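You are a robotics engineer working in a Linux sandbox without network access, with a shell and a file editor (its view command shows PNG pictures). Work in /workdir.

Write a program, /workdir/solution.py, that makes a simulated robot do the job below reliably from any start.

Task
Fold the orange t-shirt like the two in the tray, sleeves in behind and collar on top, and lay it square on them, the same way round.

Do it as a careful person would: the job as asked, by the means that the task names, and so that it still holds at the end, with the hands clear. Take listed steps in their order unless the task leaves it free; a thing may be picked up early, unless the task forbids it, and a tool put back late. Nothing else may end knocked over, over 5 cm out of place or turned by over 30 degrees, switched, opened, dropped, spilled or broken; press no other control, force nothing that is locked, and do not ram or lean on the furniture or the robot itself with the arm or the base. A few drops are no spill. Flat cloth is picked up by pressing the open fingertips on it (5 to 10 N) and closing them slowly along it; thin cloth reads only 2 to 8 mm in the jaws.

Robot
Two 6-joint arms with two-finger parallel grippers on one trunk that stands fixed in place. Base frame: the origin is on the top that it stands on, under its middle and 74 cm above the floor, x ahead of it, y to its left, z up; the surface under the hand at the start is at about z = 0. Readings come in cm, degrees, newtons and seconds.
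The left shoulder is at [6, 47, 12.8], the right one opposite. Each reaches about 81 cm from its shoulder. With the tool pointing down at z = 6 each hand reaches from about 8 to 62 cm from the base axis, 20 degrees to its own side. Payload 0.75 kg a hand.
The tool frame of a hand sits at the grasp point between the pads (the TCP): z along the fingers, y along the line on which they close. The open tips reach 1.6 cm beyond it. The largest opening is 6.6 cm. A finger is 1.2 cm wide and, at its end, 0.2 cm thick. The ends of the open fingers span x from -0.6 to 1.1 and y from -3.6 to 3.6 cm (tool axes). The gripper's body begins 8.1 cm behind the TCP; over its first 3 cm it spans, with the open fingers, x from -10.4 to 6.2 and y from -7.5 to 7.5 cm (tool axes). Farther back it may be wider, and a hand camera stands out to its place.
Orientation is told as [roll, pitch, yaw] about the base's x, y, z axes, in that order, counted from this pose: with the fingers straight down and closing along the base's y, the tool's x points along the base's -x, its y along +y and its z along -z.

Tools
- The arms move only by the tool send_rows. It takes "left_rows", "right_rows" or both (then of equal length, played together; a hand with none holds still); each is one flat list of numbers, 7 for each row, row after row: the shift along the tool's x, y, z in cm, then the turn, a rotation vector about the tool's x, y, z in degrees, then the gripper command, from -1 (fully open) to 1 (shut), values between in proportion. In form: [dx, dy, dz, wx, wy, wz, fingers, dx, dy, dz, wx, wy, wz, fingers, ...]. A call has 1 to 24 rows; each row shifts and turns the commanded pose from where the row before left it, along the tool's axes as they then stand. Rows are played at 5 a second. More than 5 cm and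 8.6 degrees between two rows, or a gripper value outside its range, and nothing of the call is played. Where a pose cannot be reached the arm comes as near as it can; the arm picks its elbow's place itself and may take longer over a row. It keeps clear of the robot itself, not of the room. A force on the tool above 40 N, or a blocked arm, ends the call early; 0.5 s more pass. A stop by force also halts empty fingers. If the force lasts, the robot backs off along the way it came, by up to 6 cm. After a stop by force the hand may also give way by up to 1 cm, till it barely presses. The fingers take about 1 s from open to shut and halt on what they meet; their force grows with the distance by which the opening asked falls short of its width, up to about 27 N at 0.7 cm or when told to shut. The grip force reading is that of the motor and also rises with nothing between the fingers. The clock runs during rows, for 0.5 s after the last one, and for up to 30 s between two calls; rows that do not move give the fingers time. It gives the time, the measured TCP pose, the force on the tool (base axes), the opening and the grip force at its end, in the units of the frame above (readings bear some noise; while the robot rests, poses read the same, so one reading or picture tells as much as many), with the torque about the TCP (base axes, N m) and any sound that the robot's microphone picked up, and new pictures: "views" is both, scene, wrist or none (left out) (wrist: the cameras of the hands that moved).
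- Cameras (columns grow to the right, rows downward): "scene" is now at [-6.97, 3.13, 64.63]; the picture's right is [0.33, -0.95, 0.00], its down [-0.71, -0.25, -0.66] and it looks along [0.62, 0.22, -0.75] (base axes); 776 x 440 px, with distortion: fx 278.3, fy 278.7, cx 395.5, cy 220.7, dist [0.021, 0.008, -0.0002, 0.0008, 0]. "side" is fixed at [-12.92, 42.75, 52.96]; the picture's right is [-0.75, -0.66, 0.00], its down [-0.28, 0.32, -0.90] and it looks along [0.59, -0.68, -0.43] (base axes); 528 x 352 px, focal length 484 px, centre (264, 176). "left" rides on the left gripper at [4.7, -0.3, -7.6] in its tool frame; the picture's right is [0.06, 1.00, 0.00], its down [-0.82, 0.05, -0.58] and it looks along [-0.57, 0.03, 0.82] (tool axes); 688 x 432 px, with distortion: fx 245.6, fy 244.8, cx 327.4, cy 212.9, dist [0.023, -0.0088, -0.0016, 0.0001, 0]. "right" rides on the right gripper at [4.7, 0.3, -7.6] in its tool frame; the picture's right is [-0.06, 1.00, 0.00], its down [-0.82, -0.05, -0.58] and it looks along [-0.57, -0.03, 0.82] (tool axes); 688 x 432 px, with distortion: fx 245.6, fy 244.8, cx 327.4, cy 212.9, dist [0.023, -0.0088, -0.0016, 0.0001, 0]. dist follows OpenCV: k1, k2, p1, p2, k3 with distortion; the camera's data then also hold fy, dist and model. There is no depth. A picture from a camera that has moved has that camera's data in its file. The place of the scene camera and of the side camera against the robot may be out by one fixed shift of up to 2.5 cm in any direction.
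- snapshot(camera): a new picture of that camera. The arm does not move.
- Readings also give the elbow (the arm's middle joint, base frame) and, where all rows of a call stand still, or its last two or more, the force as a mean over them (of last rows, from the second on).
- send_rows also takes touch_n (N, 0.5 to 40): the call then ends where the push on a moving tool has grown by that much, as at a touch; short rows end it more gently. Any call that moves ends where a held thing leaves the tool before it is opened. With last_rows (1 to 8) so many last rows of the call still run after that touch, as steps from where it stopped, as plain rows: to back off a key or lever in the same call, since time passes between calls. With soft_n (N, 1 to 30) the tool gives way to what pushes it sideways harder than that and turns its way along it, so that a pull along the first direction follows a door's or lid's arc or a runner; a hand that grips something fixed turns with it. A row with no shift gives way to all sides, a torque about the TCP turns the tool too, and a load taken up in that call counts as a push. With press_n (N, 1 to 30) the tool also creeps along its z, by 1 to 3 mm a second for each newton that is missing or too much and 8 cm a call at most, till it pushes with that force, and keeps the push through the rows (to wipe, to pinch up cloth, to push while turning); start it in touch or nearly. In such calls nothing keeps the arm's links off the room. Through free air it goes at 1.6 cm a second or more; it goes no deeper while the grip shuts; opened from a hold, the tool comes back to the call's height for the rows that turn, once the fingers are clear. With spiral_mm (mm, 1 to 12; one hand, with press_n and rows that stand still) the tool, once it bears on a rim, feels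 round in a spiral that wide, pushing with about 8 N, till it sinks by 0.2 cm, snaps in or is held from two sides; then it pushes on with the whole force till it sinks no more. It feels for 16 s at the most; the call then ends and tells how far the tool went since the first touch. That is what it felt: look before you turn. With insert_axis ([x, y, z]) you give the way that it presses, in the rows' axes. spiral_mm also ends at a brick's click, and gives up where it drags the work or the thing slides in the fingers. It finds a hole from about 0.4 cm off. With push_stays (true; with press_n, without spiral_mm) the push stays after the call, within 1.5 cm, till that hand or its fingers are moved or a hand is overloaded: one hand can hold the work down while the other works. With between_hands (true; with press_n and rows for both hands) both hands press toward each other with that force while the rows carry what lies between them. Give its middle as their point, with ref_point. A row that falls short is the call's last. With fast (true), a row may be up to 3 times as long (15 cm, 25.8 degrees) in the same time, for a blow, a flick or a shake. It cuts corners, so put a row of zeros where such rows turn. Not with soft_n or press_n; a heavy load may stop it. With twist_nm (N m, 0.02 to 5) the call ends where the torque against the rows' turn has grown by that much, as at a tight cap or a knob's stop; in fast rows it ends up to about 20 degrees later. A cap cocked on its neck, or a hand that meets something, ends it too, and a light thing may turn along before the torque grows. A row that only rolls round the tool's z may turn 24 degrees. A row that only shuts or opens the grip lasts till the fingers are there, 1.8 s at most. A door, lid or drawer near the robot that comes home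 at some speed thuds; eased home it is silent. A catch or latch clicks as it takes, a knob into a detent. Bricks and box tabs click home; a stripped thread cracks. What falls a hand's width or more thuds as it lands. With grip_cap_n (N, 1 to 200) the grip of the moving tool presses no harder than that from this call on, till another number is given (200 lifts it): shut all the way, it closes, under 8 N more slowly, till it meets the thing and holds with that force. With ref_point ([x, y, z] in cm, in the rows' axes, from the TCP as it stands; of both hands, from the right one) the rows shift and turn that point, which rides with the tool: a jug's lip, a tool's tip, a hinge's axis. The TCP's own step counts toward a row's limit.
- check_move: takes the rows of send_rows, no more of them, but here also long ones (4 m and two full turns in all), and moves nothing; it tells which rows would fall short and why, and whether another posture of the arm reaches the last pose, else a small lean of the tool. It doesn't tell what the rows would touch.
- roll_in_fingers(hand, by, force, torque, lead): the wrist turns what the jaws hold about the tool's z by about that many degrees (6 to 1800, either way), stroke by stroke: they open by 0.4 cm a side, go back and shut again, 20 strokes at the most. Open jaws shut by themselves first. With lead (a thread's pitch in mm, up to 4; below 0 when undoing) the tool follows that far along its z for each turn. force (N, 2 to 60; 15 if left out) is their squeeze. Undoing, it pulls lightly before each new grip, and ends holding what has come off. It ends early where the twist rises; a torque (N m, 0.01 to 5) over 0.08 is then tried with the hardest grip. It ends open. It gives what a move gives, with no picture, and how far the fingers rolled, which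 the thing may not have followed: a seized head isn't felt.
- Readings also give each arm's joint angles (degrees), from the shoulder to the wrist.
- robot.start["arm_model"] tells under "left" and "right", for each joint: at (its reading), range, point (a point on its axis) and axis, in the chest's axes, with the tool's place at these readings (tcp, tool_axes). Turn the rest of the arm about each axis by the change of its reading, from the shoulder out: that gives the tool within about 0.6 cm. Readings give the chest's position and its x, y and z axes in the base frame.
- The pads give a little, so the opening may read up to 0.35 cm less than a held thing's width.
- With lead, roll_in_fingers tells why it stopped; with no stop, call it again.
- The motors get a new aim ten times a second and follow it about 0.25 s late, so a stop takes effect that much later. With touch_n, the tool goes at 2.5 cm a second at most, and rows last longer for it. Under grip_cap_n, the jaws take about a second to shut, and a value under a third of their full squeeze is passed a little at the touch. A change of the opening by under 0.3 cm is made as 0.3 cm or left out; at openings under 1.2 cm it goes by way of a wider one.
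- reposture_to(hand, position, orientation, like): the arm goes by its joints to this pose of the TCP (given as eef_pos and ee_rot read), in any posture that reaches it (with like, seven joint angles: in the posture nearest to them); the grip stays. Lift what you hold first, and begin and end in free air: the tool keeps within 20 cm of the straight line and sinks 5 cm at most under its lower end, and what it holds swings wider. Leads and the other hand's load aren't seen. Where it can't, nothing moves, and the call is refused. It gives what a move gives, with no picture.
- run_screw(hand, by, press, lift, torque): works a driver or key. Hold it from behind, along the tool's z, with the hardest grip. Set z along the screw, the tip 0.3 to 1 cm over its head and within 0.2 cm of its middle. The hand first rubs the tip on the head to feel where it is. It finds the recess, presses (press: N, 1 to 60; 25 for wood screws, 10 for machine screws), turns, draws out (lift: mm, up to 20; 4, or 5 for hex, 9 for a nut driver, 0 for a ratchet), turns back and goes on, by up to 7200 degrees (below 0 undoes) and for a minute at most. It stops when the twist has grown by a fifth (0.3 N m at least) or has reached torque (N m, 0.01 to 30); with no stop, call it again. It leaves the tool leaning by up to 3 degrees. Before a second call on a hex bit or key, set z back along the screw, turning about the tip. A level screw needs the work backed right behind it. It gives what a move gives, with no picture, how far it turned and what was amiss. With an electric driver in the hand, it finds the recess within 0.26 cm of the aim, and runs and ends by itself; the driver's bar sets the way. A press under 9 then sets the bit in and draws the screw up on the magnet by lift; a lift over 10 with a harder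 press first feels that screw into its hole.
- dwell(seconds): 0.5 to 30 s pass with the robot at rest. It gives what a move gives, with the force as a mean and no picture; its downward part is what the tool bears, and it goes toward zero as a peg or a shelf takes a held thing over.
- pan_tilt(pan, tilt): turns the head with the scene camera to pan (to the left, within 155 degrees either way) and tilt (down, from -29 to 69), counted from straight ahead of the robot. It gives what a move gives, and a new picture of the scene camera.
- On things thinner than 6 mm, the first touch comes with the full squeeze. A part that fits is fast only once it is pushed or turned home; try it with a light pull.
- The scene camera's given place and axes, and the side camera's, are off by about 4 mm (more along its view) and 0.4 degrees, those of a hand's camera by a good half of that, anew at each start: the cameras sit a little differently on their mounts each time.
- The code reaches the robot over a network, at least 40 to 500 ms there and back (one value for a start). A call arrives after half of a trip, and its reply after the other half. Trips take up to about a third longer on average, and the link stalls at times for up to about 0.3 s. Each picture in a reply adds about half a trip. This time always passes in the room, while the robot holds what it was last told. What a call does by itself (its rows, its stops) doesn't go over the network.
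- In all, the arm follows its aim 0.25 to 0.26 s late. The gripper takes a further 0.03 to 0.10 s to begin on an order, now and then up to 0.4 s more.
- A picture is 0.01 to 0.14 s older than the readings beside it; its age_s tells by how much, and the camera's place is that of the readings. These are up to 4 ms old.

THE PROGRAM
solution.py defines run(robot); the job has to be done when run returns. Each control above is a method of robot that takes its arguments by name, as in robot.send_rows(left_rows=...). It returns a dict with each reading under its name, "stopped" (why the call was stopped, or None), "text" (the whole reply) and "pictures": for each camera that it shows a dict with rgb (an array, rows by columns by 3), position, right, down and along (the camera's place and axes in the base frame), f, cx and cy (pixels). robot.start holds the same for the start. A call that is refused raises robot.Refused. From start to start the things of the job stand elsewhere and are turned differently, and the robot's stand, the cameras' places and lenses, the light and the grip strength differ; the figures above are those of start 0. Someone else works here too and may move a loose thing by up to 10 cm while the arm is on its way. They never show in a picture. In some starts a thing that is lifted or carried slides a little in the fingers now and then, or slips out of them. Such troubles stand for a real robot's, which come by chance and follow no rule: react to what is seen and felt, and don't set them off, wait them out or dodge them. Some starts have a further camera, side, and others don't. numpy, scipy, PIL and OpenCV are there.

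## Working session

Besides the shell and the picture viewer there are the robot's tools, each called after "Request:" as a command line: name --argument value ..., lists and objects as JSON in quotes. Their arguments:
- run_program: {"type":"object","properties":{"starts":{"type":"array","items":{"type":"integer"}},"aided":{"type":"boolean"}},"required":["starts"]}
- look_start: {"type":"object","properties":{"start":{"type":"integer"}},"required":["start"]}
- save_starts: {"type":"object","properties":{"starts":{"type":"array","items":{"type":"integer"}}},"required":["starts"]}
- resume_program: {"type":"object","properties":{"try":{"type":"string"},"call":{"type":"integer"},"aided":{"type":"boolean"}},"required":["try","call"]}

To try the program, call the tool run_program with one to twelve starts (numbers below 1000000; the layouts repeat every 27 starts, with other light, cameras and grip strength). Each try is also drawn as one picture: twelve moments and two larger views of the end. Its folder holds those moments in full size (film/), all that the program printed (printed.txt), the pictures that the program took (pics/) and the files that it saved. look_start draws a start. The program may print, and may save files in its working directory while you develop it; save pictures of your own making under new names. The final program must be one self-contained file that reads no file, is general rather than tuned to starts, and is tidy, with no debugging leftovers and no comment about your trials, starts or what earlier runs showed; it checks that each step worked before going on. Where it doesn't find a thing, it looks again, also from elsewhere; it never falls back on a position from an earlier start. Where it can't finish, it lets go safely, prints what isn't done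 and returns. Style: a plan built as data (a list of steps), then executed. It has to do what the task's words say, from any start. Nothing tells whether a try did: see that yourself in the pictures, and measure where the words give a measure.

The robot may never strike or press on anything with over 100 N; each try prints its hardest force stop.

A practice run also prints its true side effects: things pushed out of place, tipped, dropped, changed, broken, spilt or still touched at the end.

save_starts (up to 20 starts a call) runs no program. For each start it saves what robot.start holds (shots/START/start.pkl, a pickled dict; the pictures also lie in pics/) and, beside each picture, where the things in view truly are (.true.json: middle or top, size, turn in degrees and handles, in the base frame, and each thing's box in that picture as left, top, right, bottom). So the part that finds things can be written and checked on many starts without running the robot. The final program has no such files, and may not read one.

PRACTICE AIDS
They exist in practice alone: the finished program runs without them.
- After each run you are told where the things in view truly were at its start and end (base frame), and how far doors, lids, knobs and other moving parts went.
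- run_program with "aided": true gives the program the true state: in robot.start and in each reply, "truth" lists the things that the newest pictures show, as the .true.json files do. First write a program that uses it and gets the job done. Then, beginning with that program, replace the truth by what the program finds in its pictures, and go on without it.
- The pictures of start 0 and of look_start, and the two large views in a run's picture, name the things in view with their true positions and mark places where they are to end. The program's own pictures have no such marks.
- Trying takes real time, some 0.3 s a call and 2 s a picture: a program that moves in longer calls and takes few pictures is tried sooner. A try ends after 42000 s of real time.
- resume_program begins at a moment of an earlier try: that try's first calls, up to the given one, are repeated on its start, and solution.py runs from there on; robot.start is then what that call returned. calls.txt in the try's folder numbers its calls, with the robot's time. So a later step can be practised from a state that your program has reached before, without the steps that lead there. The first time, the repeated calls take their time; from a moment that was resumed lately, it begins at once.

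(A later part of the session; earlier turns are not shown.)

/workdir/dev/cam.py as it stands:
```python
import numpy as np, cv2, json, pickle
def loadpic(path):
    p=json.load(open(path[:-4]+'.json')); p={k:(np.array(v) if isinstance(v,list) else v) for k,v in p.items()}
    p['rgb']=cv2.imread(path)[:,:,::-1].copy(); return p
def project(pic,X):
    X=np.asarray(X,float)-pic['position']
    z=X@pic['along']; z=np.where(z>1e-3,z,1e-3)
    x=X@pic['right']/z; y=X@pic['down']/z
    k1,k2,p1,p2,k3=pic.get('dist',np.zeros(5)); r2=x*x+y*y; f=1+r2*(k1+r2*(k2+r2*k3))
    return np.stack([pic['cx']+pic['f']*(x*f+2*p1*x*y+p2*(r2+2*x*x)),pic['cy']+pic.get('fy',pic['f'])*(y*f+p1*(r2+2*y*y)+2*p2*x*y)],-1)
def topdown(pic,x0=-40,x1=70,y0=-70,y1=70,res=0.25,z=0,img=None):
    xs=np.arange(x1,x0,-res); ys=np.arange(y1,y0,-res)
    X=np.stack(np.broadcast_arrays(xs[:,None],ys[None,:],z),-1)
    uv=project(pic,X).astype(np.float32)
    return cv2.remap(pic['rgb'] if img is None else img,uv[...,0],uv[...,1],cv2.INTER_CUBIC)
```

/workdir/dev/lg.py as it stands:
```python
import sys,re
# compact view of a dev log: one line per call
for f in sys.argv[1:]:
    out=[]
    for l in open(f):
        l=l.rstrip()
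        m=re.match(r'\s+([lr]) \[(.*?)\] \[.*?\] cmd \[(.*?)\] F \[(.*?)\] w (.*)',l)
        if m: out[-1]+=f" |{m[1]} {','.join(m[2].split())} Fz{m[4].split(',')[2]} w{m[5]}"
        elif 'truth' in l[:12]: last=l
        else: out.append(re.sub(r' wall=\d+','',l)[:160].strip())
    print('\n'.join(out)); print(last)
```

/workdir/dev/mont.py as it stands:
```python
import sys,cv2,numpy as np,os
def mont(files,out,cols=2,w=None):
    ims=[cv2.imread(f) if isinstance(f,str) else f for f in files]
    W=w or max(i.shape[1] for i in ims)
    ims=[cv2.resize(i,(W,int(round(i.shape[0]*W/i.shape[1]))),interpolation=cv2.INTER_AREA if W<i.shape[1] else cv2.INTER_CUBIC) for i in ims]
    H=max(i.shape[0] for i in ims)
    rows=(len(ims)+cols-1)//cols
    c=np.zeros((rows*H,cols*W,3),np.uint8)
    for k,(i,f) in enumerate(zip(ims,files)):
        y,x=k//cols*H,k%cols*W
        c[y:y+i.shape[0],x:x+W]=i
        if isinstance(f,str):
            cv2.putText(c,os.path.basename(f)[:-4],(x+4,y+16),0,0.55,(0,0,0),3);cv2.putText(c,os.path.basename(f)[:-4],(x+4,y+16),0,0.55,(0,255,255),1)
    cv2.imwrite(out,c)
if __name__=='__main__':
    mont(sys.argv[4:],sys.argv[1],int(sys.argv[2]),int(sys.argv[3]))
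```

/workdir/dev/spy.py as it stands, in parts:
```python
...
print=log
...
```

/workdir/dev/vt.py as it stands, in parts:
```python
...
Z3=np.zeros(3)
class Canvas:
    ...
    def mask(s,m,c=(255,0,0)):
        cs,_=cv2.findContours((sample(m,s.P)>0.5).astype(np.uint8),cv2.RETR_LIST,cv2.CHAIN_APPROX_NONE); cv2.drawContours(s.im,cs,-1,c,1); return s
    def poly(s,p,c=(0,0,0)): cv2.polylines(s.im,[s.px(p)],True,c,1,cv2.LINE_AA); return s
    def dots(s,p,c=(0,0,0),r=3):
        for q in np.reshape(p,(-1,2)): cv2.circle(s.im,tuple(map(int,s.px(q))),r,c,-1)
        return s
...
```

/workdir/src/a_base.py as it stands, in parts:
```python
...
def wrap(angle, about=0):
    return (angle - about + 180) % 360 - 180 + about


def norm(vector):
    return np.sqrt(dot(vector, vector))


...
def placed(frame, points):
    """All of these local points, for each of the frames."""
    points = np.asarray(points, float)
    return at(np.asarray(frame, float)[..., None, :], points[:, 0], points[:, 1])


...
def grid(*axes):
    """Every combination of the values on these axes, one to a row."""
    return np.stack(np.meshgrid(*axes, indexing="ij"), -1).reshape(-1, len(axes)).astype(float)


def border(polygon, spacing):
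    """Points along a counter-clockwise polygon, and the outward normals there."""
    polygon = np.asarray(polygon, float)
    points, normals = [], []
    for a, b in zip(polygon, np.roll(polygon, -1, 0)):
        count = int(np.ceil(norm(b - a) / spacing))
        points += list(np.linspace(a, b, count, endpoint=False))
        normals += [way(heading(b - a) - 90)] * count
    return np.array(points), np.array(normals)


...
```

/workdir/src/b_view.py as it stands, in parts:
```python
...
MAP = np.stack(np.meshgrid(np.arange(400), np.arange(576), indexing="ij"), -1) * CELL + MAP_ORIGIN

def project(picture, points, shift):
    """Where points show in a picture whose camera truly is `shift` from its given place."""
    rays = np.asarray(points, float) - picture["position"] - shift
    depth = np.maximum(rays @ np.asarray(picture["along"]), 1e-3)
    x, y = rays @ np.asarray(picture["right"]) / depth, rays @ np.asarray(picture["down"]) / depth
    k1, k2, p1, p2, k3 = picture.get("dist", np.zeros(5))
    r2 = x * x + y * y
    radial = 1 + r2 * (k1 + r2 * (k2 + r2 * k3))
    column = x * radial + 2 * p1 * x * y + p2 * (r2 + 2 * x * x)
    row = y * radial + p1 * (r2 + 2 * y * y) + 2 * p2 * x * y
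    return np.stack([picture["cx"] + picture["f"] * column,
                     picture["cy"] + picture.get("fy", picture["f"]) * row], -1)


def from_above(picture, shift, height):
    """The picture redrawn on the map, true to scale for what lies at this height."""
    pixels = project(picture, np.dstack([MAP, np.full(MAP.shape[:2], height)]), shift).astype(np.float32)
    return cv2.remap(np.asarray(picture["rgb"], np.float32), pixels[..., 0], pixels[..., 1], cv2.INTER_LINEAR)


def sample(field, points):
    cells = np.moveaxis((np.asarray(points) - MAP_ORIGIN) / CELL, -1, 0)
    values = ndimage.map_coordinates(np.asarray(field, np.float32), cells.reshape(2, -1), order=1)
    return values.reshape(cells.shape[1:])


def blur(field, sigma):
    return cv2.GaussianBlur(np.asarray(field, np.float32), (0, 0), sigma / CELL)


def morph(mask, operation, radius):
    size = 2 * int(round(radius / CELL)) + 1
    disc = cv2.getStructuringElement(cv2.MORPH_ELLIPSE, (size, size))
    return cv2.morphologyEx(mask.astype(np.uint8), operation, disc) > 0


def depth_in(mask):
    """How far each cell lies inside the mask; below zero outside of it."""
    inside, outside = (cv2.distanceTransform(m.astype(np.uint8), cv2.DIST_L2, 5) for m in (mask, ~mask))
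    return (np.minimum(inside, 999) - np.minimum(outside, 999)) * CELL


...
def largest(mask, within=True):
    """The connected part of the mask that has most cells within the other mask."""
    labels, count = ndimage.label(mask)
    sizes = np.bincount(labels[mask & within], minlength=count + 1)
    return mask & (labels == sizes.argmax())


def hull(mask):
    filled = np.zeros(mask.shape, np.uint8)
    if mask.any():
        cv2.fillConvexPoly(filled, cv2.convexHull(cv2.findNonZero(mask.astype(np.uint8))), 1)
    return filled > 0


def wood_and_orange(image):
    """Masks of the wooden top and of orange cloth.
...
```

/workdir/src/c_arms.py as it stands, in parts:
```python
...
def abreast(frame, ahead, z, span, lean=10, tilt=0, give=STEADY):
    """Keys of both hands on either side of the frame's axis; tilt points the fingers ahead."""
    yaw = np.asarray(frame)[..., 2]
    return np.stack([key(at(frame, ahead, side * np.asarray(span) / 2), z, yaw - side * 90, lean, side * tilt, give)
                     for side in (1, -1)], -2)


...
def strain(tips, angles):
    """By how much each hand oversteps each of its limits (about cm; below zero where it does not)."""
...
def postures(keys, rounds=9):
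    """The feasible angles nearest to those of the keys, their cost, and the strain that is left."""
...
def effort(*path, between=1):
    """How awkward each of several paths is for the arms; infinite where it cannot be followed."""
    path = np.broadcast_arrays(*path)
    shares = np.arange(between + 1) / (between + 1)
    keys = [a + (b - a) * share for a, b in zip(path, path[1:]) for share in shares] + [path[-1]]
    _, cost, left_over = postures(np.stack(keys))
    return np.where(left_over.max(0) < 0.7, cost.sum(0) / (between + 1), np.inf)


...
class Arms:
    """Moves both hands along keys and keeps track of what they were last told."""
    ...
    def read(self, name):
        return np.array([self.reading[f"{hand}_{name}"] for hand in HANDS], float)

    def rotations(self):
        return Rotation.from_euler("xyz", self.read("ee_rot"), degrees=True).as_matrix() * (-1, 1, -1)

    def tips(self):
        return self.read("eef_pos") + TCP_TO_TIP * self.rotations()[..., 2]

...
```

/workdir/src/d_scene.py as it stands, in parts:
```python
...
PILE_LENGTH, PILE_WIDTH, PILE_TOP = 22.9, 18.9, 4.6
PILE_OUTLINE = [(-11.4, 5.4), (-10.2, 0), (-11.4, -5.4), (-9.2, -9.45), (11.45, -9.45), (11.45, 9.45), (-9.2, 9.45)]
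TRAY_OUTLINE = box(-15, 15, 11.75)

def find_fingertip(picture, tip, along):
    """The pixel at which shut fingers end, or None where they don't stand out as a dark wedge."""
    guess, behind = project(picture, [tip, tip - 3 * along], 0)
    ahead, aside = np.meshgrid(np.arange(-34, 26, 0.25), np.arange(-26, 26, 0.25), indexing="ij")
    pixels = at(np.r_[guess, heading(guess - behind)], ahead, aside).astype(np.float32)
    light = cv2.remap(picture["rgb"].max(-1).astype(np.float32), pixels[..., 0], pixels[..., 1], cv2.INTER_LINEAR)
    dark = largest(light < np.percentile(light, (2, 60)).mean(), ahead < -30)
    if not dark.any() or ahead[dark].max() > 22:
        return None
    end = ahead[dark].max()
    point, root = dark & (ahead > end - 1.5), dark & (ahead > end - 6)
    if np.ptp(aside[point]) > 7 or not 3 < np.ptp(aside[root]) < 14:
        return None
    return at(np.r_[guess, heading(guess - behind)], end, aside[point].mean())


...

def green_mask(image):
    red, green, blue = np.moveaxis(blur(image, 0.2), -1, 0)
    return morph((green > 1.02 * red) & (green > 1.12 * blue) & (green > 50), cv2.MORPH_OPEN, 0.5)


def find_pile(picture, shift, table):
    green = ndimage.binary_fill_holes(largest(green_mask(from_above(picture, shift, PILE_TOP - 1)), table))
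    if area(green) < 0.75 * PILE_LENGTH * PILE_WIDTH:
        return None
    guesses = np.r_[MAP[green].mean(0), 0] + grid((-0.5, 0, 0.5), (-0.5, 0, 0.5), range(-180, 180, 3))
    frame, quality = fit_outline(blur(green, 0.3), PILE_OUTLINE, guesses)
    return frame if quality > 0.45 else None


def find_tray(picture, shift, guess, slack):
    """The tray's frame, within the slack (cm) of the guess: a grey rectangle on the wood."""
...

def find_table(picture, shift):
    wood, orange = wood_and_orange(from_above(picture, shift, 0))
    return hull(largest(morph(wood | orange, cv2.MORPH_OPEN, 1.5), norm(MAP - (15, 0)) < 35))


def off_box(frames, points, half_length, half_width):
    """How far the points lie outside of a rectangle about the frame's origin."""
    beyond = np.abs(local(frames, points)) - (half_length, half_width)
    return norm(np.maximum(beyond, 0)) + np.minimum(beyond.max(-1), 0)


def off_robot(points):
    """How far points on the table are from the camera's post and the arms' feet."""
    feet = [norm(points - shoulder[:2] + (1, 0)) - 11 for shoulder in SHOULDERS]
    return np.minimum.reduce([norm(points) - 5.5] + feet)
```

View /workdir/tmp/m.png

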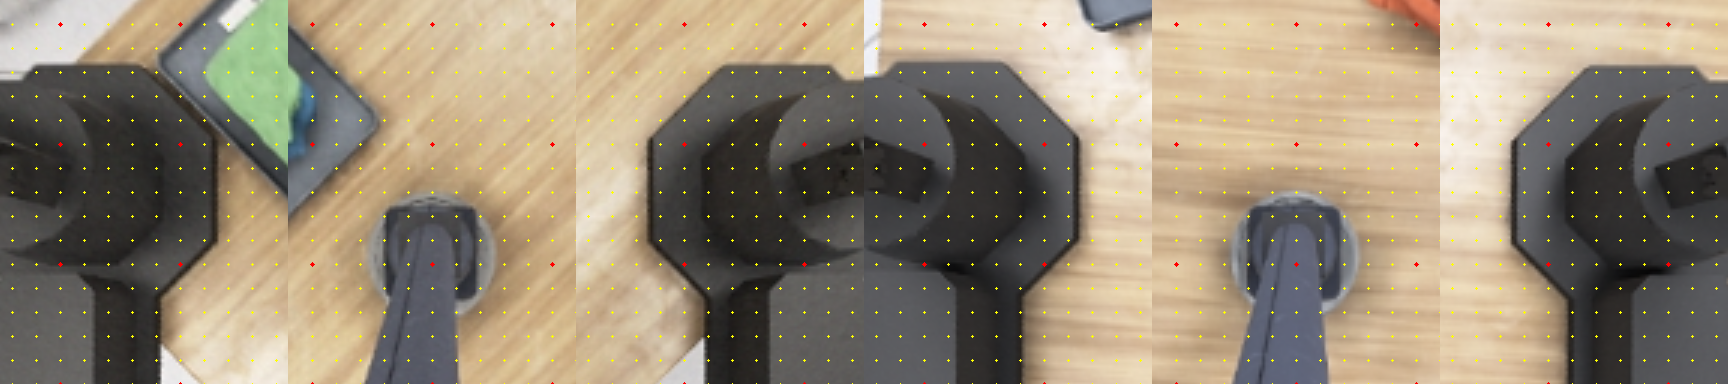

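Request:
run_program --starts '[2,7,9,10,21,19]' --aided true

```text
start 2: the program crashed; ended at 25 s after 11 calls; force stops 0; side effects: none; picture: runs/024_start2/film.png
truly, at the start (base frame, cm): orange t-shirt middle [35.4, -10.6, 3.4], its own corners (two of the hem, then the upper outer ends) [[38.4, -6.6, 0.1], [36.5, -13.0, 0.1], [35.9, -20.0, 0.1], [33.5, -2.9, 0.1]], the middle of its top edge [35.8, -13.9, 6.2], 18% lying open; folded green t-shirt middle [35.9, 30.4, 3.5], turned 90.0 degrees; folded blue t-shirt middle [34.9, 30.5, 1.4], turned 88.0 degrees; ironing tray middle [36.6, 29.9, 0.7], turned 89.0 degrees
truly, at the end (base frame, cm): orange t-shirt middle [35.4, -10.6, 3.4], its own corners (two of the hem, then the upper outer ends) [[38.4, -6.6, 0.1], [36.5, -13.0, 0.1], [35.9, -20.0, 0.1], [33.5, -2.9, 0.1]], the middle of its top edge [35.8, -13.9, 6.2], 18% lying open; folded green t-shirt middle [35.9, 30.4, 3.5], turned 90.0 degrees; folded blue t-shirt middle [34.9, 30.5, 1.4], turned 88.0 degrees; ironing tray middle [36.6, 29.9, 0.7], turned 89.0 degrees
Traceback (most recent call last):
  File "solution.py", line 427, in run
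    arms.move(abreast((x,y,a),0,z,s,lean=l,tilt=t),view=True)
    ~~~~~~~~~^^^^^^^^^^^^^^^^^^^^^^^^^^^^^^^^^^^^^^^^^^^^^^^^
  File "solution.py", line 357, in move
    raise Setback(self.reading["stopped"] or "a hand fell short of its place")
<run_path>.Setback: a hand fell short of its place

start 7: the program crashed; ended at 22 s after 11 calls; force stops 0; side effects: none; picture: runs/024_start7/film.png
truly, at the start (base frame, cm): orange t-shirt middle [31.3, 2.3, 3.4], its own corners (two of the hem, then the upper outer ends) [[33.1, 7.0, 0.1], [33.0, 0.4, 0.1], [34.3, -6.6, 0.1], [27.5, 9.3, 0.1]], the middle of its top edge [32.6, -0.8, 6.2], 18% lying open; folded green t-shirt middle [36.1, 44.7, 3.5], turned 100.0 degrees; folded blue t-shirt middle [35.0, 43.5, 1.4], turned 97.0 degrees; ironing tray middle [36.8, 44.4, 0.7], turned 98.0 degrees
truly, at the end (base frame, cm): orange t-shirt middle [31.3, 2.3, 3.4], its own corners (two of the hem, then the upper outer ends) [[33.1, 7.0, 0.1], [33.0, 0.4, 0.1], [34.3, -6.6, 0.1], [27.5, 9.3, 0.1]], the middle of its top edge [32.6, -0.8, 6.2], 18% lying open
Traceback (most recent call last):
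  File "solution.py", line 427, in run
    arms.move(abreast((x,y,a),0,z,s,lean=l,tilt=t),view=True)
    ~~~~~~~~~^^^^^^^^^^^^^^^^^^^^^^^^^^^^^^^^^^^^^^^^^^^^^^^^
  File "solution.py", line 357, in move
    raise Setback(self.reading["stopped"] or "a hand fell short of its place")
<run_path>.Setback: a hand fell short of its place

start 9: the program crashed; ended at 26 s after 11 calls; force stops 0; side effects: none; picture: runs/024_start9/film.png
truly, at the start (base frame, cm): orange t-shirt middle [39.3, -2.4, 3.4], its own corners (two of the hem, then the upper outer ends) [[41.2, 2.3, 0.1], [41.0, -4.3, 0.1], [42.1, -11.4, 0.1], [35.7, 4.7, 0.1]], the middle of its top edge [40.5, -5.4, 6.2], 18% lying open; folded green t-shirt middle [34.8, 41.9, 3.5], turned 78.0 degrees; folded blue t-shirt middle [33.8, 41.8, 1.4], turned 75.0 degrees; ironing tray middle [35.3, 41.3, 0.7], turned 77.0 degrees
truly, at the end (base frame, cm): orange t-shirt middle [39.3, -2.4, 3.4], its own corners (two of the hem, then the upper outer ends) [[41.2, 2.3, 0.1], [41.0, -4.3, 0.1], [42.1, -11.4, 0.1], [35.7, 4.7, 0.1]], the middle of its top edge [40.5, -5.4, 6.2], 18% lying open
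Traceback (most recent call last):
  File "solution.py", line 427, in run
    arms.move(abreast((x,y,a),0,z,s,lean=l,tilt=t),view=True)
    ~~~~~~~~~^^^^^^^^^^^^^^^^^^^^^^^^^^^^^^^^^^^^^^^^^^^^^^^^
  File "solution.py", line 357, in move
    raise Setback(self.reading["stopped"] or "a hand fell short of its place")
<run_path>.Setback: a hand fell short of its place

start 10: the program crashed; ended at 24 s after 11 calls; force stops 0; side effects: none; picture: runs/024_start10/film.png
truly, at the start (base frame, cm): orange t-shirt middle [28.3, -14.4, 3.4], its own corners (two of the hem, then the upper outer ends) [[31.8, -10.8, 0.1], [29.1, -16.9, 0.1], [27.5, -23.8, 0.1], [27.5, -6.5, 0.1]], the middle of its top edge [28.2, -17.7, 6.2], 18% lying open; folded green t-shirt middle [31.0, 26.4, 3.5], turned 76.0 degrees; folded blue t-shirt middle [30.0, 26.4, 1.4], turned 73.0 degrees; ironing tray middle [31.5, 25.8, 0.7], turned 74.0 degrees
truly, at the end (base frame, cm): orange t-shirt middle [28.3, -14.4, 3.4], its own corners (two of the hem, then the upper outer ends) [[31.8, -10.8, 0.1], [29.1, -16.9, 0.1], [27.5, -23.8, 0.1], [27.5, -6.5, 0.1]], the middle of its top edge [28.2, -17.7, 6.2], 18% lying open; folded green t-shirt middle [31.0, 26.4, 3.5], turned 76.0 degrees; ironing tray middle [31.5, 25.8, 0.7], turned 74.0 degrees; folded blue t-shirt middle [30.0, 26.4, 1.4], turned 73.0 degrees
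Traceback (most recent call last):
  File "solution.py", line 427, in run
    arms.move(abreast((x,y,a),0,z,s,lean=l,tilt=t),view=True)
    ~~~~~~~~~^^^^^^^^^^^^^^^^^^^^^^^^^^^^^^^^^^^^^^^^^^^^^^^^
  File "solution.py", line 357, in move
    raise Setback(self.reading["stopped"] or "a hand fell short of its place")
<run_path>.Setback: a hand fell short of its place

start 21: the program crashed; ended at 23 s after 11 calls; force stops 0; side effects: none; picture: runs/024_start21/film.png
truly, at the start (base frame, cm): orange t-shirt middle [31.9, -0.5, 3.4], its own corners (two of the hem, then the upper outer ends) [[34.6, 3.7, 0.1], [33.1, -2.8, 0.1], [32.9, -9.9, 0.1], [29.6, 7.1, 0.1]], the middle of its top edge [32.5, -3.7, 6.2], 18% lying open; folded green t-shirt middle [32.2, 32.8, 3.5], turned 81.0 degrees; folded blue t-shirt middle [31.3, 33.1, 1.4], turned 78.0 degrees; ironing tray middle [32.8, 32.2, 0.7], turned 79.0 degrees
truly, at the end (base frame, cm): orange t-shirt middle [31.9, -0.5, 3.4], its own corners (two of the hem, then the upper outer ends) [[34.6, 3.7, 0.1], [33.1, -2.8, 0.1], [32.9, -9.9, 0.1], [29.6, 7.1, 0.1]], the middle of its top edge [32.5, -3.7, 6.2], 18% lying open; folded blue t-shirt middle [31.3, 33.1, 1.4], turned 78.0 degrees; folded green t-shirt middle [32.2, 32.8, 3.5], turned 81.0 degrees; ironing tray middle [32.8, 32.2, 0.7], turned 79.0 degrees
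Traceback (most recent call last):
  File "solution.py", line 427, in run
    arms.move(abreast((x,y,a),0,z,s,lean=l,tilt=t),view=True)
    ~~~~~~~~~^^^^^^^^^^^^^^^^^^^^^^^^^^^^^^^^^^^^^^^^^^^^^^^^
  File "solution.py", line 357, in move
    raise Setback(self.reading["stopped"] or "a hand fell short of its place")
<run_path>.Setback: a hand fell short of its place

start 19: the program crashed; ended at 23 s after 11 calls; force stops 0; side effects: none; picture: runs/024_start19/film.png
truly, at the start (base frame, cm): orange t-shirt middle [32.4, -3.8, 3.4], its own corners (two of the hem, then the upper outer ends) [[33.3, 1.2, 0.1], [34.5, -5.4, 0.1], [37.0, -12.0, 0.1], [27.3, 2.3, 0.1]], the middle of its top edge [34.2, -6.6, 6.2], 18% lying open; folded green t-shirt middle [37.4, 36.4, 3.5], turned 89.0 degrees; folded blue t-shirt middle [36.3, 36.7, 1.4], turned 86.0 degrees; ironing tray middle [38.0, 35.9, 0.7], turned 88.0 degrees
truly, at the end (base frame, cm): orange t-shirt middle [32.4, -3.8, 3.4], its own corners (two of the hem, then the upper outer ends) [[33.3, 1.2, 0.1], [34.5, -5.4, 0.1], [37.0, -12.0, 0.1], [27.3, 2.3, 0.1]], the middle of its top edge [34.2, -6.6, 6.2], 18% lying open; folded green t-shirt middle [37.4, 36.4, 3.5], turned 89.0 degrees; folded blue t-shirt middle [36.3, 36.7, 1.4], turned 86.0 degrees; ironing tray middle [38.0, 35.9, 0.7], turned 88.0 degrees
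Traceback (most recent call last):
  File "solution.py", line 427, in run
    arms.move(abreast((x,y,a),0,z,s,lean=l,tilt=t),view=True)
    ~~~~~~~~~^^^^^^^^^^^^^^^^^^^^^^^^^^^^^^^^^^^^^^^^^^^^^^^^
  File "solution.py", line 357, in move
    raise Setback(self.reading["stopped"] or "a hand fell short of its place")
<run_path>.Setback: a hand fell short of its place
```

```bash
cd /workdir; tail -1 runs/024_start19/log.txt; cat > tmp/a.py <<'E'
exec(open('dev/vt.py').read())
k=abreast((27,-4,85),0,15,26,lean=20,tilt=np.array([30,10,0,-10,-20,-30])); a,c,s=postures(k,14); print(a.round(0).reshape(-1,6),c.round(1),s.round(1)); print(strain(k[...,:3],a)[-1].round(1))
FOOT=[(-2.6,41.5),(1.8,37.1),(10.3,37.1),(16.6,43.4),(16.6,52)]
def corrected(pic,p):
    q=dict(pic); R=Rotation.from_rotvec(p[3:6],degrees=True).as_matrix()
    for n in('right','down','along'): q[n]=R@pic[n]
    q['position']=pic['position']+p[:3]; return q
def feet(pic):
    im=from_above(pic,Z3,0); dark=blur(np.clip((150-im.max(-1))/60,0,1),0.2); out=[]
    for sg in(1,-1):
        P=(np.array(FOOT)*(1,sg))[::sg]; c=P.mean(0); pts,n=border(P-c,0.5); m=len(pts)-int(np.ceil(norm(P[0]-P[-1])/0.5)); pts,n=pts[:m],n[:m]
        g=grid(np.arange(-5,5,0.1),np.arange(-5,5,0.1))+c
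        sc=(sample(dark,g[:,None]+pts-0.4*n)-sample(dark,g[:,None]+pts+0.4*n)).mean(1); b=g[sc.argmax()]
        out.append((np.r_[c,0],project(pic,np.r_[b,0],0),sc.max()))
    return out
for d in sorted(glob.glob('runs/02[34]_*')):
    rec=pickle.load(open(d+'/rec.pkl','rb')); pic=loadpic(glob.glob(f'{d}/v002*png')[0]); F=feet(pic)
    p=least_squares(lambda p:np.r_[np.concatenate([project(corrected(pic,p),X,0)-u for X,u,_ in F])/0.4,p[:3]/1.5,p[3:]/0.3],np.zeros(6)).x
    q=corrected(pic,p); tab=find_table(q,Z3); pile=find_pile(q,Z3,tab); tray=find_tray(q,Z3,pile,2.4); T={t['name']:t for t in rec[1][2]['truth']}
    tr=lambda n: np.r_[T[n]['centre'][:2],T[n]['yaw']-90] if n in T else tray
    print(d[5:],p.round(1),[round(float(f[2]),2) for f in F],'tray',wrap(tray-tr('ironing tray')).round(1))
    if '024' in d:
        class R: pass
        for h in (0,1):
            o=[]
            for k,t,r in rec[2:10]:
                pk=corrected(loadpic(glob.glob(f'{d}/v{k:03d}*png')[0]),p); R.start=r; a=Arms(R); tip=a.tips()[h]
                px=find_fingertip(pk,tip,a.rotations()[h][:,2])
                o.append('     -    ' if px is None else '%5.1f%5.1f'%tuple(least_squares(lambda e:project(pk,tip+np.r_[e,0],0)-px,np.zeros(2)).x))
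            print('    ',' |'.join(o))
E
python3 tmp/a.py
```

```text
11  t=22.6 |l 14.0,-2.9,13.6 F2 w0.0 |r 39.9,-5.1,15.2 F-1 w0.0 !! None right hand out of reach, approached as far as the arm can: row 6 (row 6: the arm is stretched; short by 0.2 cm and 7.0 degrees)
[[ -7.  14.  11. 175.  20. -30.]
 [ -5.  15.   9. 174.  16. -14.]
 [ -5.  17.   0. 173.  10. -10.]
 [ -5.  18. -10. 174.   4.  -6.]
 [ -5.  20. -20. 137.  84.  26.]
 [ -5.  20. -30. 142.  40.  -9.]] [ 0.9  0.1  0.4  1.  13.   9.3] [ 0.   0.   0.   0.  -0.2 -1.2]
[[-14.1 -24.1 -19.  -25.3  -9.1 -16.5 -20.2  -1.2 -11.7 -17.5]
 [ -1.6 -38.3  -9.2  -9.2 -25.1 -19.3 -17.5 -33.3 -11.8 -17.5]]
023_start10 [ 0.2  1.4  0.   0.1 -0.   0.1] [0.8, 0.87] tray [0.2 0.2 0.5]
023_start13 [-0.3 -1.  -0.2 -0.1  0.   0.1] [0.66, 0.86] tray [-0.1  0.4  0. ]
023_start19 [ 0.7  1.2 -1.2  0.1 -0.  -0.1] [0.8, 0.81] tray [ 0.3  0.4 -0.5]
023_start2 [ 0.3  1.   0.1  0.2 -0.  -0.4] [0.68, 0.89] tray [ 0.1  0.1 -0.2]
023_start21 [ 0.2 -1.5  0.1 -0.1 -0.  -0. ] [0.86, 0.91] tray [0.3 0.3 0.5]
023_start26 [ 0.6 -0.7 -0.2 -0.1 -0.   0.1] [0.83, 0.84] tray [ 0.1 -0.1  0.3]
023_start3 [-2.2  0.1 -0.  -0.1  0.1  0.2] [0.63, 0.71] tray [0. 0. 0.]
023_start32 [ 0.3 -0.7 -0.3  0.1 -0.  -0.6] [0.75, 0.84] tray [ 0.3  0.3 -0.3]
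023_start5 [-2.2  0.4  0.1  0.2  0.1 -0.6] [0.77, 0.87] tray [ 0.4  0.3 -0. ]
023_start7 [-0.1  1.6 -0.9  0.1  0.  -0. ] [0.8, 0.8] tray [0.3 0.3 0.4]
023_start8 [-0.8 -0.6 -0.4 -0.1  0.   0.2] [0.82, 0.8] tray [0.6 0.5 0.3]
023_start9 [-1.5 -0.6 -0.9  0.1  0.1 -0.5] [0.79, 0.82] tray [ 0.2  0.4 -0.3]
024_start10 [ 0.2  1.4  0.   0.1 -0.   0.1] [0.81, 0.87] tray [0.2 0.2 0.5]
      -1.1  0.1 |     -     | -0.5  0.3 | -0.3  0.7 | -3.7  1.0 | -1.0  0.0 |     -     | -1.9 -3.0
      -0.7 -0.1 |  0.2  0.1 | -0.4  0.0 | -0.3  0.1 |  0.0  0.4 | -0.2  0.5 |  0.1  0.4 | -0.1  0.4
024_start19 [ 0.7  1.2 -1.2  0.1 -0.  -0.1] [0.8, 0.81] tray [ 0.3  0.4 -0.5]
      -0.8 -0.0 |  0.2  0.4 | -0.1  0.4 |  0.0  0.7 |     -     | -0.7 -0.2 |  0.1  0.7 | -4.1  2.5
       0.8 -0.8 |  0.3 -0.4 |  0.6 -0.7 |  0.4 -0.5 | -0.2 -0.3 |  0.4 -0.5 |  0.8 -0.3 |  1.0 -0.3
024_start2 [ 0.3  1.   0.1  0.2 -0.  -0.4] [0.68, 0.89] tray [ 0.1  0.1 -0.2]
       1.3  0.8 |  0.0  0.1 |  0.8  0.3 |  0.8  0.0 |     -     |  0.9  0.5 |  0.2 -0.5 |  1.8 -5.1
       2.1 -1.3 |  0.4 -0.2 |  1.0 -0.6 |  1.0 -0.3 | -0.3 -0.2 |  1.4 -0.9 |  0.7 -0.2 |  1.9 -0.4
024_start21 [ 0.2 -1.5  0.1 -0.1 -0.  -0. ] [0.86, 0.91] tray [0.3 0.3 0.5]
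      -0.0 -0.1 |  0.5  0.6 |  0.5  0.8 |  0.5  0.8 | -2.2  2.3 |  0.0 -0.2 |  1.6  2.7 |  5.1 -3.1
      -0.6 -0.1 |  0.2 -0.4 | -0.1 -0.5 | -0.0 -0.6 |  0.4 -0.4 | -0.5 -0.2 |  0.4 -0.2 |  0.2 -0.2
024_start7 [-0.1  1.6 -0.9  0.1  0.  -0. ] [0.8, 0.8] tray [0.3 0.3 0.4]
       0.2  0.2 |  0.1  0.3 |  0.3  0.5 |     -     | -2.8  1.0 |  0.0  0.0 |  7.7  1.3 |     -    
       1.4 -0.8 |  0.6 -0.4 |  1.0 -0.9 |  1.0 -0.6 | -0.0 -0.4 |  0.9 -0.5 |  0.6 -0.4 |  1.4 -0.3
024_start9 [-1.5 -0.6 -0.9  0.1  0.1 -0.5] [0.79, 0.82] tray [ 0.2  0.4 -0.3]
       0.9  0.7 |  0.4  1.1 |  1.2  1.4 |  0.8  1.2 |     -     |  0.8  0.5 |     -     | -0.1  2.1
       0.4 -0.3 |  0.4 -0.2 |  0.4 -0.3 |  0.2 -0.2 | -0.1  0.1 |  0.2 -0.1 |  0.6  0.1 |  0.8  0.1
```

```bash
cd /workdir; python3 - <<'E'
s=open('src/b_view.py').read()
s=s.replace('''def project(picture, points, shift):
    """Where points show in a picture whose camera truly is `shift` from its given place."""
    rays = np.asarray(points, float) - picture["position"] - shift
''','''def project(picture, points, error):
    """Where points show in a picture whose camera is off its given place by this error (shift, turn)."""
    rays = np.asarray(points, float) - picture["position"] - error[:3]
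    rays = rays @ Rotation.from_rotvec(error[3:], degrees=True).as_matrix()
''').replace('picture, shift, height','picture, error, height').replace('height)]), shift)','height)]), error)')
open('src/b_view.py','w').write(s)
s=open('src/d_scene.py').read()
a=s.index('def find_fingertip'); b=s.index('def green_mask')
s=s[:a]+'''def find_camera_error(picture):
    """How far the head camera is off its given place, from where it sees the arms' feet."""
    light = from_above(picture, np.zeros(6), 0).max(-1)
    dark = blur(np.clip(2 - 2.8 * light / np.median(light[norm(MAP - (20, 0)) < 35]), 0, 1), 0.2)
    points, normals = border(FOOT_OUTLINE, 0.5, closed=False)
    shifts = grid(*[np.arange(-6, 6, 0.15)] * 2)
    places, pixels = [], []
    for mirror in ((1, 1), (1, -1)):
        inner, outer = (sample(dark, shifts[:, None] + (points + side * normals) * mirror) for side in (-0.4, 0.4))
        contrast = (inner - outer).mean(-1)
        if contrast.max() < 0.35:
            return None
        places.append(np.r_[points.mean(0) * mirror, 0])
        pixels.append(project(picture, places[-1] + np.r_[shifts[contrast.argmax()], 0], np.zeros(6)))
    return least_squares(lambda error: np.r_[(project(picture, places, error) - pixels).ravel() / 0.4,
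                                             error[:3] / 1.5, error[3:] / 0.3], np.zeros(6)).x


'''+s[b:]
s=s.replace('picture, shift','picture, error')
s=s.replace('''PILE_OUTLINE = [(-11.4, 5.4), (-10.2, 0), (-11.4, -5.4), (-9.2, -9.45), (11.45, -9.45), (11.45, 9.45), (-9.2, 9.45)]''','''PILE_OUTLINE = [(-11.4, 5.4), (-10.3, 2), (-10.3, -2), (-11.4, -5.4), (-9.3, -9.3), (0, -9.3), (11.3, -8.4),
                (11.3, 8.4), (0, 9.3), (-9.3, 9.3)]
FOOT_OUTLINE = [(-2.7, 41.4), (1.7, 37.0), (10.2, 37.0), (16.5, 43.3), (16.5, 52)]''')
s=s.replace('error, 1.1)','error, 1.2)')
a=s.index('def find_table'); b=s.index('def off_box')
s=s[:a]+'''def find_table(picture, error, tray):
    """The table's top: the wide wooden region that the robot stands on."""
    wood, orange = wood_and_orange(from_above(picture, error, 0))
    covered = (off_box(tray, MAP, 15, 11.75) < 1.5) | (off_robot(MAP) < 1.5)
    top = ndimage.binary_fill_holes(morph(wood | orange | covered, cv2.MORPH_OPEN, 1))
    return depth_in(hull(largest(depth_in(top) > 13, norm(MAP - (15, 0)) < 35))) > -13


'''+s[b:]
s=s.replace('def find_pile(picture, error, table):','def find_pile(picture, error):').replace('PILE_TOP - 1)), table))','PILE_TOP - 1))))')
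open('src/d_scene.py','w').write(s)
s=open('src/a_base.py').read()
s=s.replace('def border(polygon, spacing):','def border(polygon, spacing, closed=True):').replace('zip(polygon, np.roll(polygon, -1, 0))','zip(polygon if closed else polygon[:-1], np.roll(polygon, -1, 0))')
open('src/a_base.py','w').write(s)
s=open('src/c_arms.py').read()
s=s.replace('''    _, cost, left_over = postures(np.stack(keys))
    return np.where(left_over.max(0) < 0.7, cost.sum(0) / (between + 1), np.inf)
''','''    keys = np.stack(keys)
    angles, cost, left_over = postures(keys)
    midway = strain((keys[1:] + keys[:-1])[..., :3] / 2, (angles[1:] + angles[:-1]) / 2).max((0, -1, -2), initial=0)
    return np.where((left_over.max(0) < 0.7) & (midway < 2), cost.sum(0) / (between + 1), np.inf)
''')
open('src/c_arms.py','w').write(s)
E
sed -i 's/^Z3=.*/Z3=np.zeros(6)/' dev/vt.py
cat > tmp/a.py <<'E'
exec(open('dev/vt.py').read())
ims=[]; E=[]
for d in sorted(glob.glob('runs/023_*')):
    rec=pickle.load(open(d+'/rec.pkl','rb'))
    pic=loadpic(glob.glob(f'{d}/v008*png')[0]); T={t['name']:t for t in rec[-1][2]['truth']}
    t=time.time(); sh=find_camera_error(pic); pile=find_pile(pic,sh); tray=find_tray(pic,sh,pile,2.4); tab=find_table(pic,sh,tray); t=time.time()-t
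    tr=lambda n: np.r_[T[n]['centre'][:2],T[n]['yaw']-90] if n in T else tray
    E.append(np.r_[wrap(pile-tr('folded green t-shirt')),wrap(tray-tr('ironing tray'))])
    c=Canvas(from_above(pic,sh,1),-20,72,-66,66,2.3,d[9:]).mask(tab).poly(placed(tray,TRAY_OUTLINE),(0,0,255)); ims.append(c.im)
print(np.mean(E,0).round(2),np.std(E,0).round(2),np.abs(E).max(0).round(1),t)
mont(ims,'tmp/m.png',6); ims=[]
for f in ['runs/011_start1/v022_flat_scene.png','runs/011_start19/v022_flat_scene.png','runs/011_start34/v022_mid_scene.png']:
    pic=loadpic(f); sh=find_camera_error(pic); c=Canvas(from_above(pic,sh,0.7),4,52,-34,18,12)
    c.dots(grid(np.arange(4,52,2),np.arange(-34,18,2)),(255,0,0),0).dots(grid(np.arange(0,52,10),np.arange(-30,18,10)),(255,0,0),2)
    rec=pickle.load(open(os.path.dirname(f)+'/rec.pkl','rb')); t=rec[21][2]['truth'][0]; print(t['own_corners'],t['neck']); c.dots(np.array(t['own_corners']+[t['neck']])[:,:2],(0,0,0),2); ims.append(c.im)
mont(ims,'tmp/m1.png',3)
mont(['tmp/m.png','tmp/m1.png'],'tmp/m2.png',1)
E
python3 tmp/a.py; for d in runs/011_*; do python3 dev/lg.py $d/log.txt | grep -A0 "shut" | sed -n 2,3p | grep -o "|[lr] [-0-9.]*,[-0-9.]*,-\?[0-2]\.[0-9]* Fz[-0-9. ]*" | tr '\n' ' '; echo; done
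```

```text
[0.12 0.42 0.97 0.01 0.16 0.05] [0.2  0.29 0.41 0.11 0.13 0.35] [0.5 0.8 1.7 0.2 0.3 0.6] 0.27399516105651855
[[6.9, 9.6, 1.7], [7.3, -19.3, 2.6], [36.8, -21.4, 0.3], [34.4, 8.6, 0.1]] [44.5, -3.0, 0.6]
[[10.0, 9.5, 1.3], [9.2, -20.4, 1.7], [34.9, -24.1, 0.1], [36.5, 8.5, 0.1]] [45.9, -11.6, 0.2]
[[9.1, 10.5, 1.8], [31.6, 15.7, 0.2], [43.3, -10.4, 0.1], [9.3, -21.8, 1.9]] [32.7, -25.2, 0.2]
|l 20.1,-8.4,0.5 Fz 3.2  
|l 28.9,-5.7,0.9 Fz 9.2  
|l 20.4,-4.8,0.5 Fz 8.0  
|l 18.9,-11.1,1. Fz 10.0  
|l 19.4,-11.5,0.7 Fz 8.3  
|l 19.3,-4.5,0.2 Fz 4.2  
|l 23.4,-5.8,0.3 Fz 4.3  
|l 21.2,-9.6,0.3 Fz 3.0  
|l 19.8,-6.3,0.9 Fz 9.8  
|l 23.7,-6.8,0.7 Fz 8.7  
|l 22.,-4.8,0.5 Fz 4.2  
|l 20.3,-6.1,1. Fz 10.4  
```

View /workdir/tmp/m2.png

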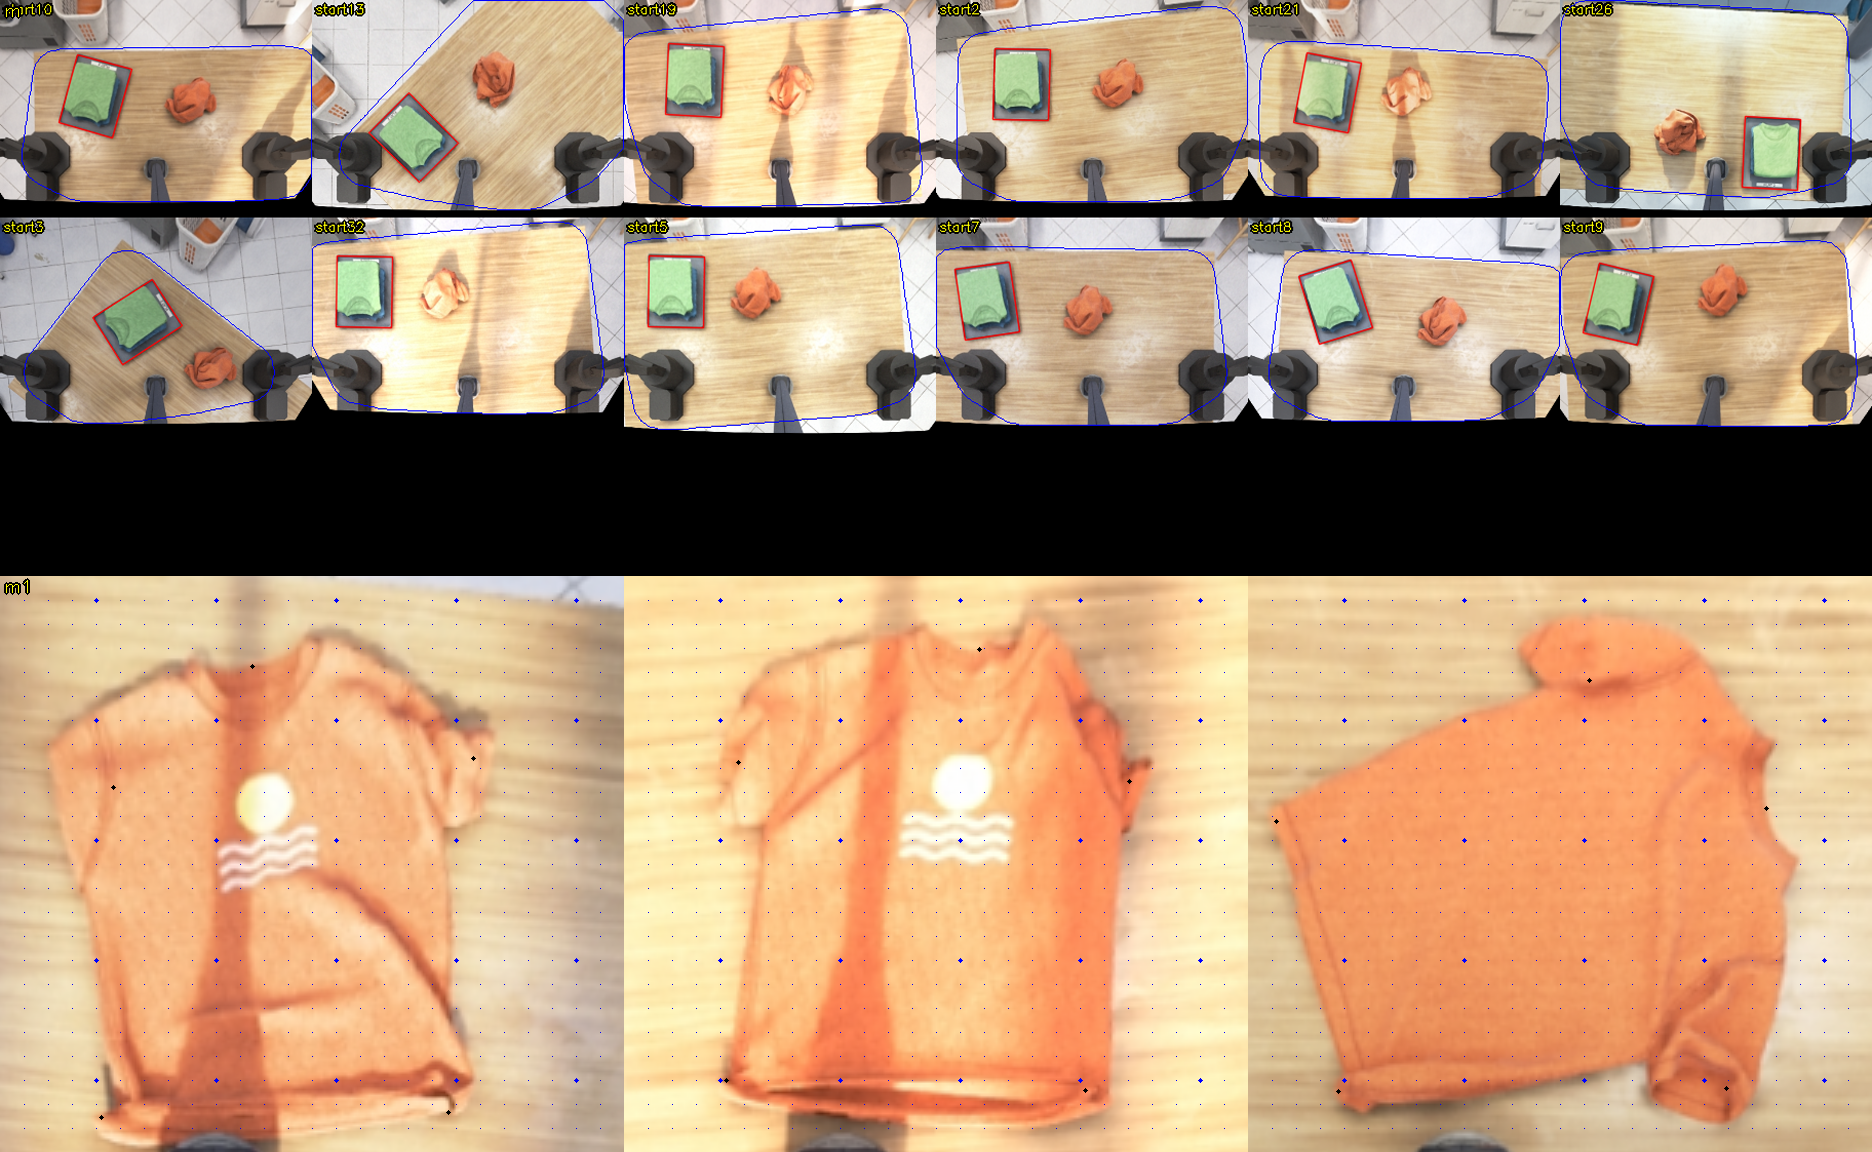

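```bash
cd /workdir; ls runs/012_start34 | grep png; python3 dev/mont.py tmp/m.png 3 600 $(ls runs/012_start34/v*left.png | head -3); python3 - <<'E'
import pickle
for d in ('runs/012_start34','runs/015_start19'):
  for k,t,r in pickle.load(open(d+'/rec.pkl','rb')):
    if r.get('truth') and any(x in t for x in('tray','half','head','look','end','back','pull')): print(k,t,[(x['name'][-12:],x['centre'],x['yaw']) for x in r['truth'] if 'yaw' in x])
E
```

```text
film.png
v001_head_scene.png
v002_look_left.png
v002_look_right.png
v003_down_left.png
v003_down_scene.png
v004_shut_left.png
v005_pull_scene.png
v006_back_scene.png
v008_up_scene.png
1 head [('reen t-shirt', [36.1, 44.7, 3.5], 100.0), ('blue t-shirt', [35.0, 43.5, 1.4], 97.0), ('ironing tray', [36.8, 44.4, 0.7], 98.0)]
2 look [('reen t-shirt', [36.1, 44.7, 3.5], 100.0), ('blue t-shirt', [35.0, 43.5, 1.4], 97.0), ('ironing tray', [36.8, 44.4, 0.7], 98.0)]
5 pull [('blue t-shirt', [35.2, 27.5, 1.4], 84.0), ('ironing tray', [36.8, 27.0, 0.7], 86.0), ('reen t-shirt', [36.2, 27.5, 3.5], 87.0)]
6 back [('blue t-shirt', [34.8, 42.7, 1.4], 99.0), ('ironing tray', [36.6, 43.6, 0.7], 100.0), ('reen t-shirt', [35.9, 43.9, 3.5], 101.0)]
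9 half [('reen t-shirt', [37.4, 36.4, 3.5], 89.0), ('blue t-shirt', [36.3, 36.7, 1.4], 86.0), ('ironing tray', [38.0, 35.9, 0.7], 88.0)]
12 tray [('blue t-shirt', [32.0, 25.3, 1.4], 4.0), ('ironing tray', [32.1, 23.6, 0.7], 6.0), ('reen t-shirt', [32.5, 24.3, 3.5], 7.0)]
15 tray [('reen t-shirt', [33.0, 24.3, 3.5], 7.0), ('blue t-shirt', [32.5, 25.3, 1.4], 4.0), ('ironing tray', [32.6, 23.6, 0.7], 6.0)]
```

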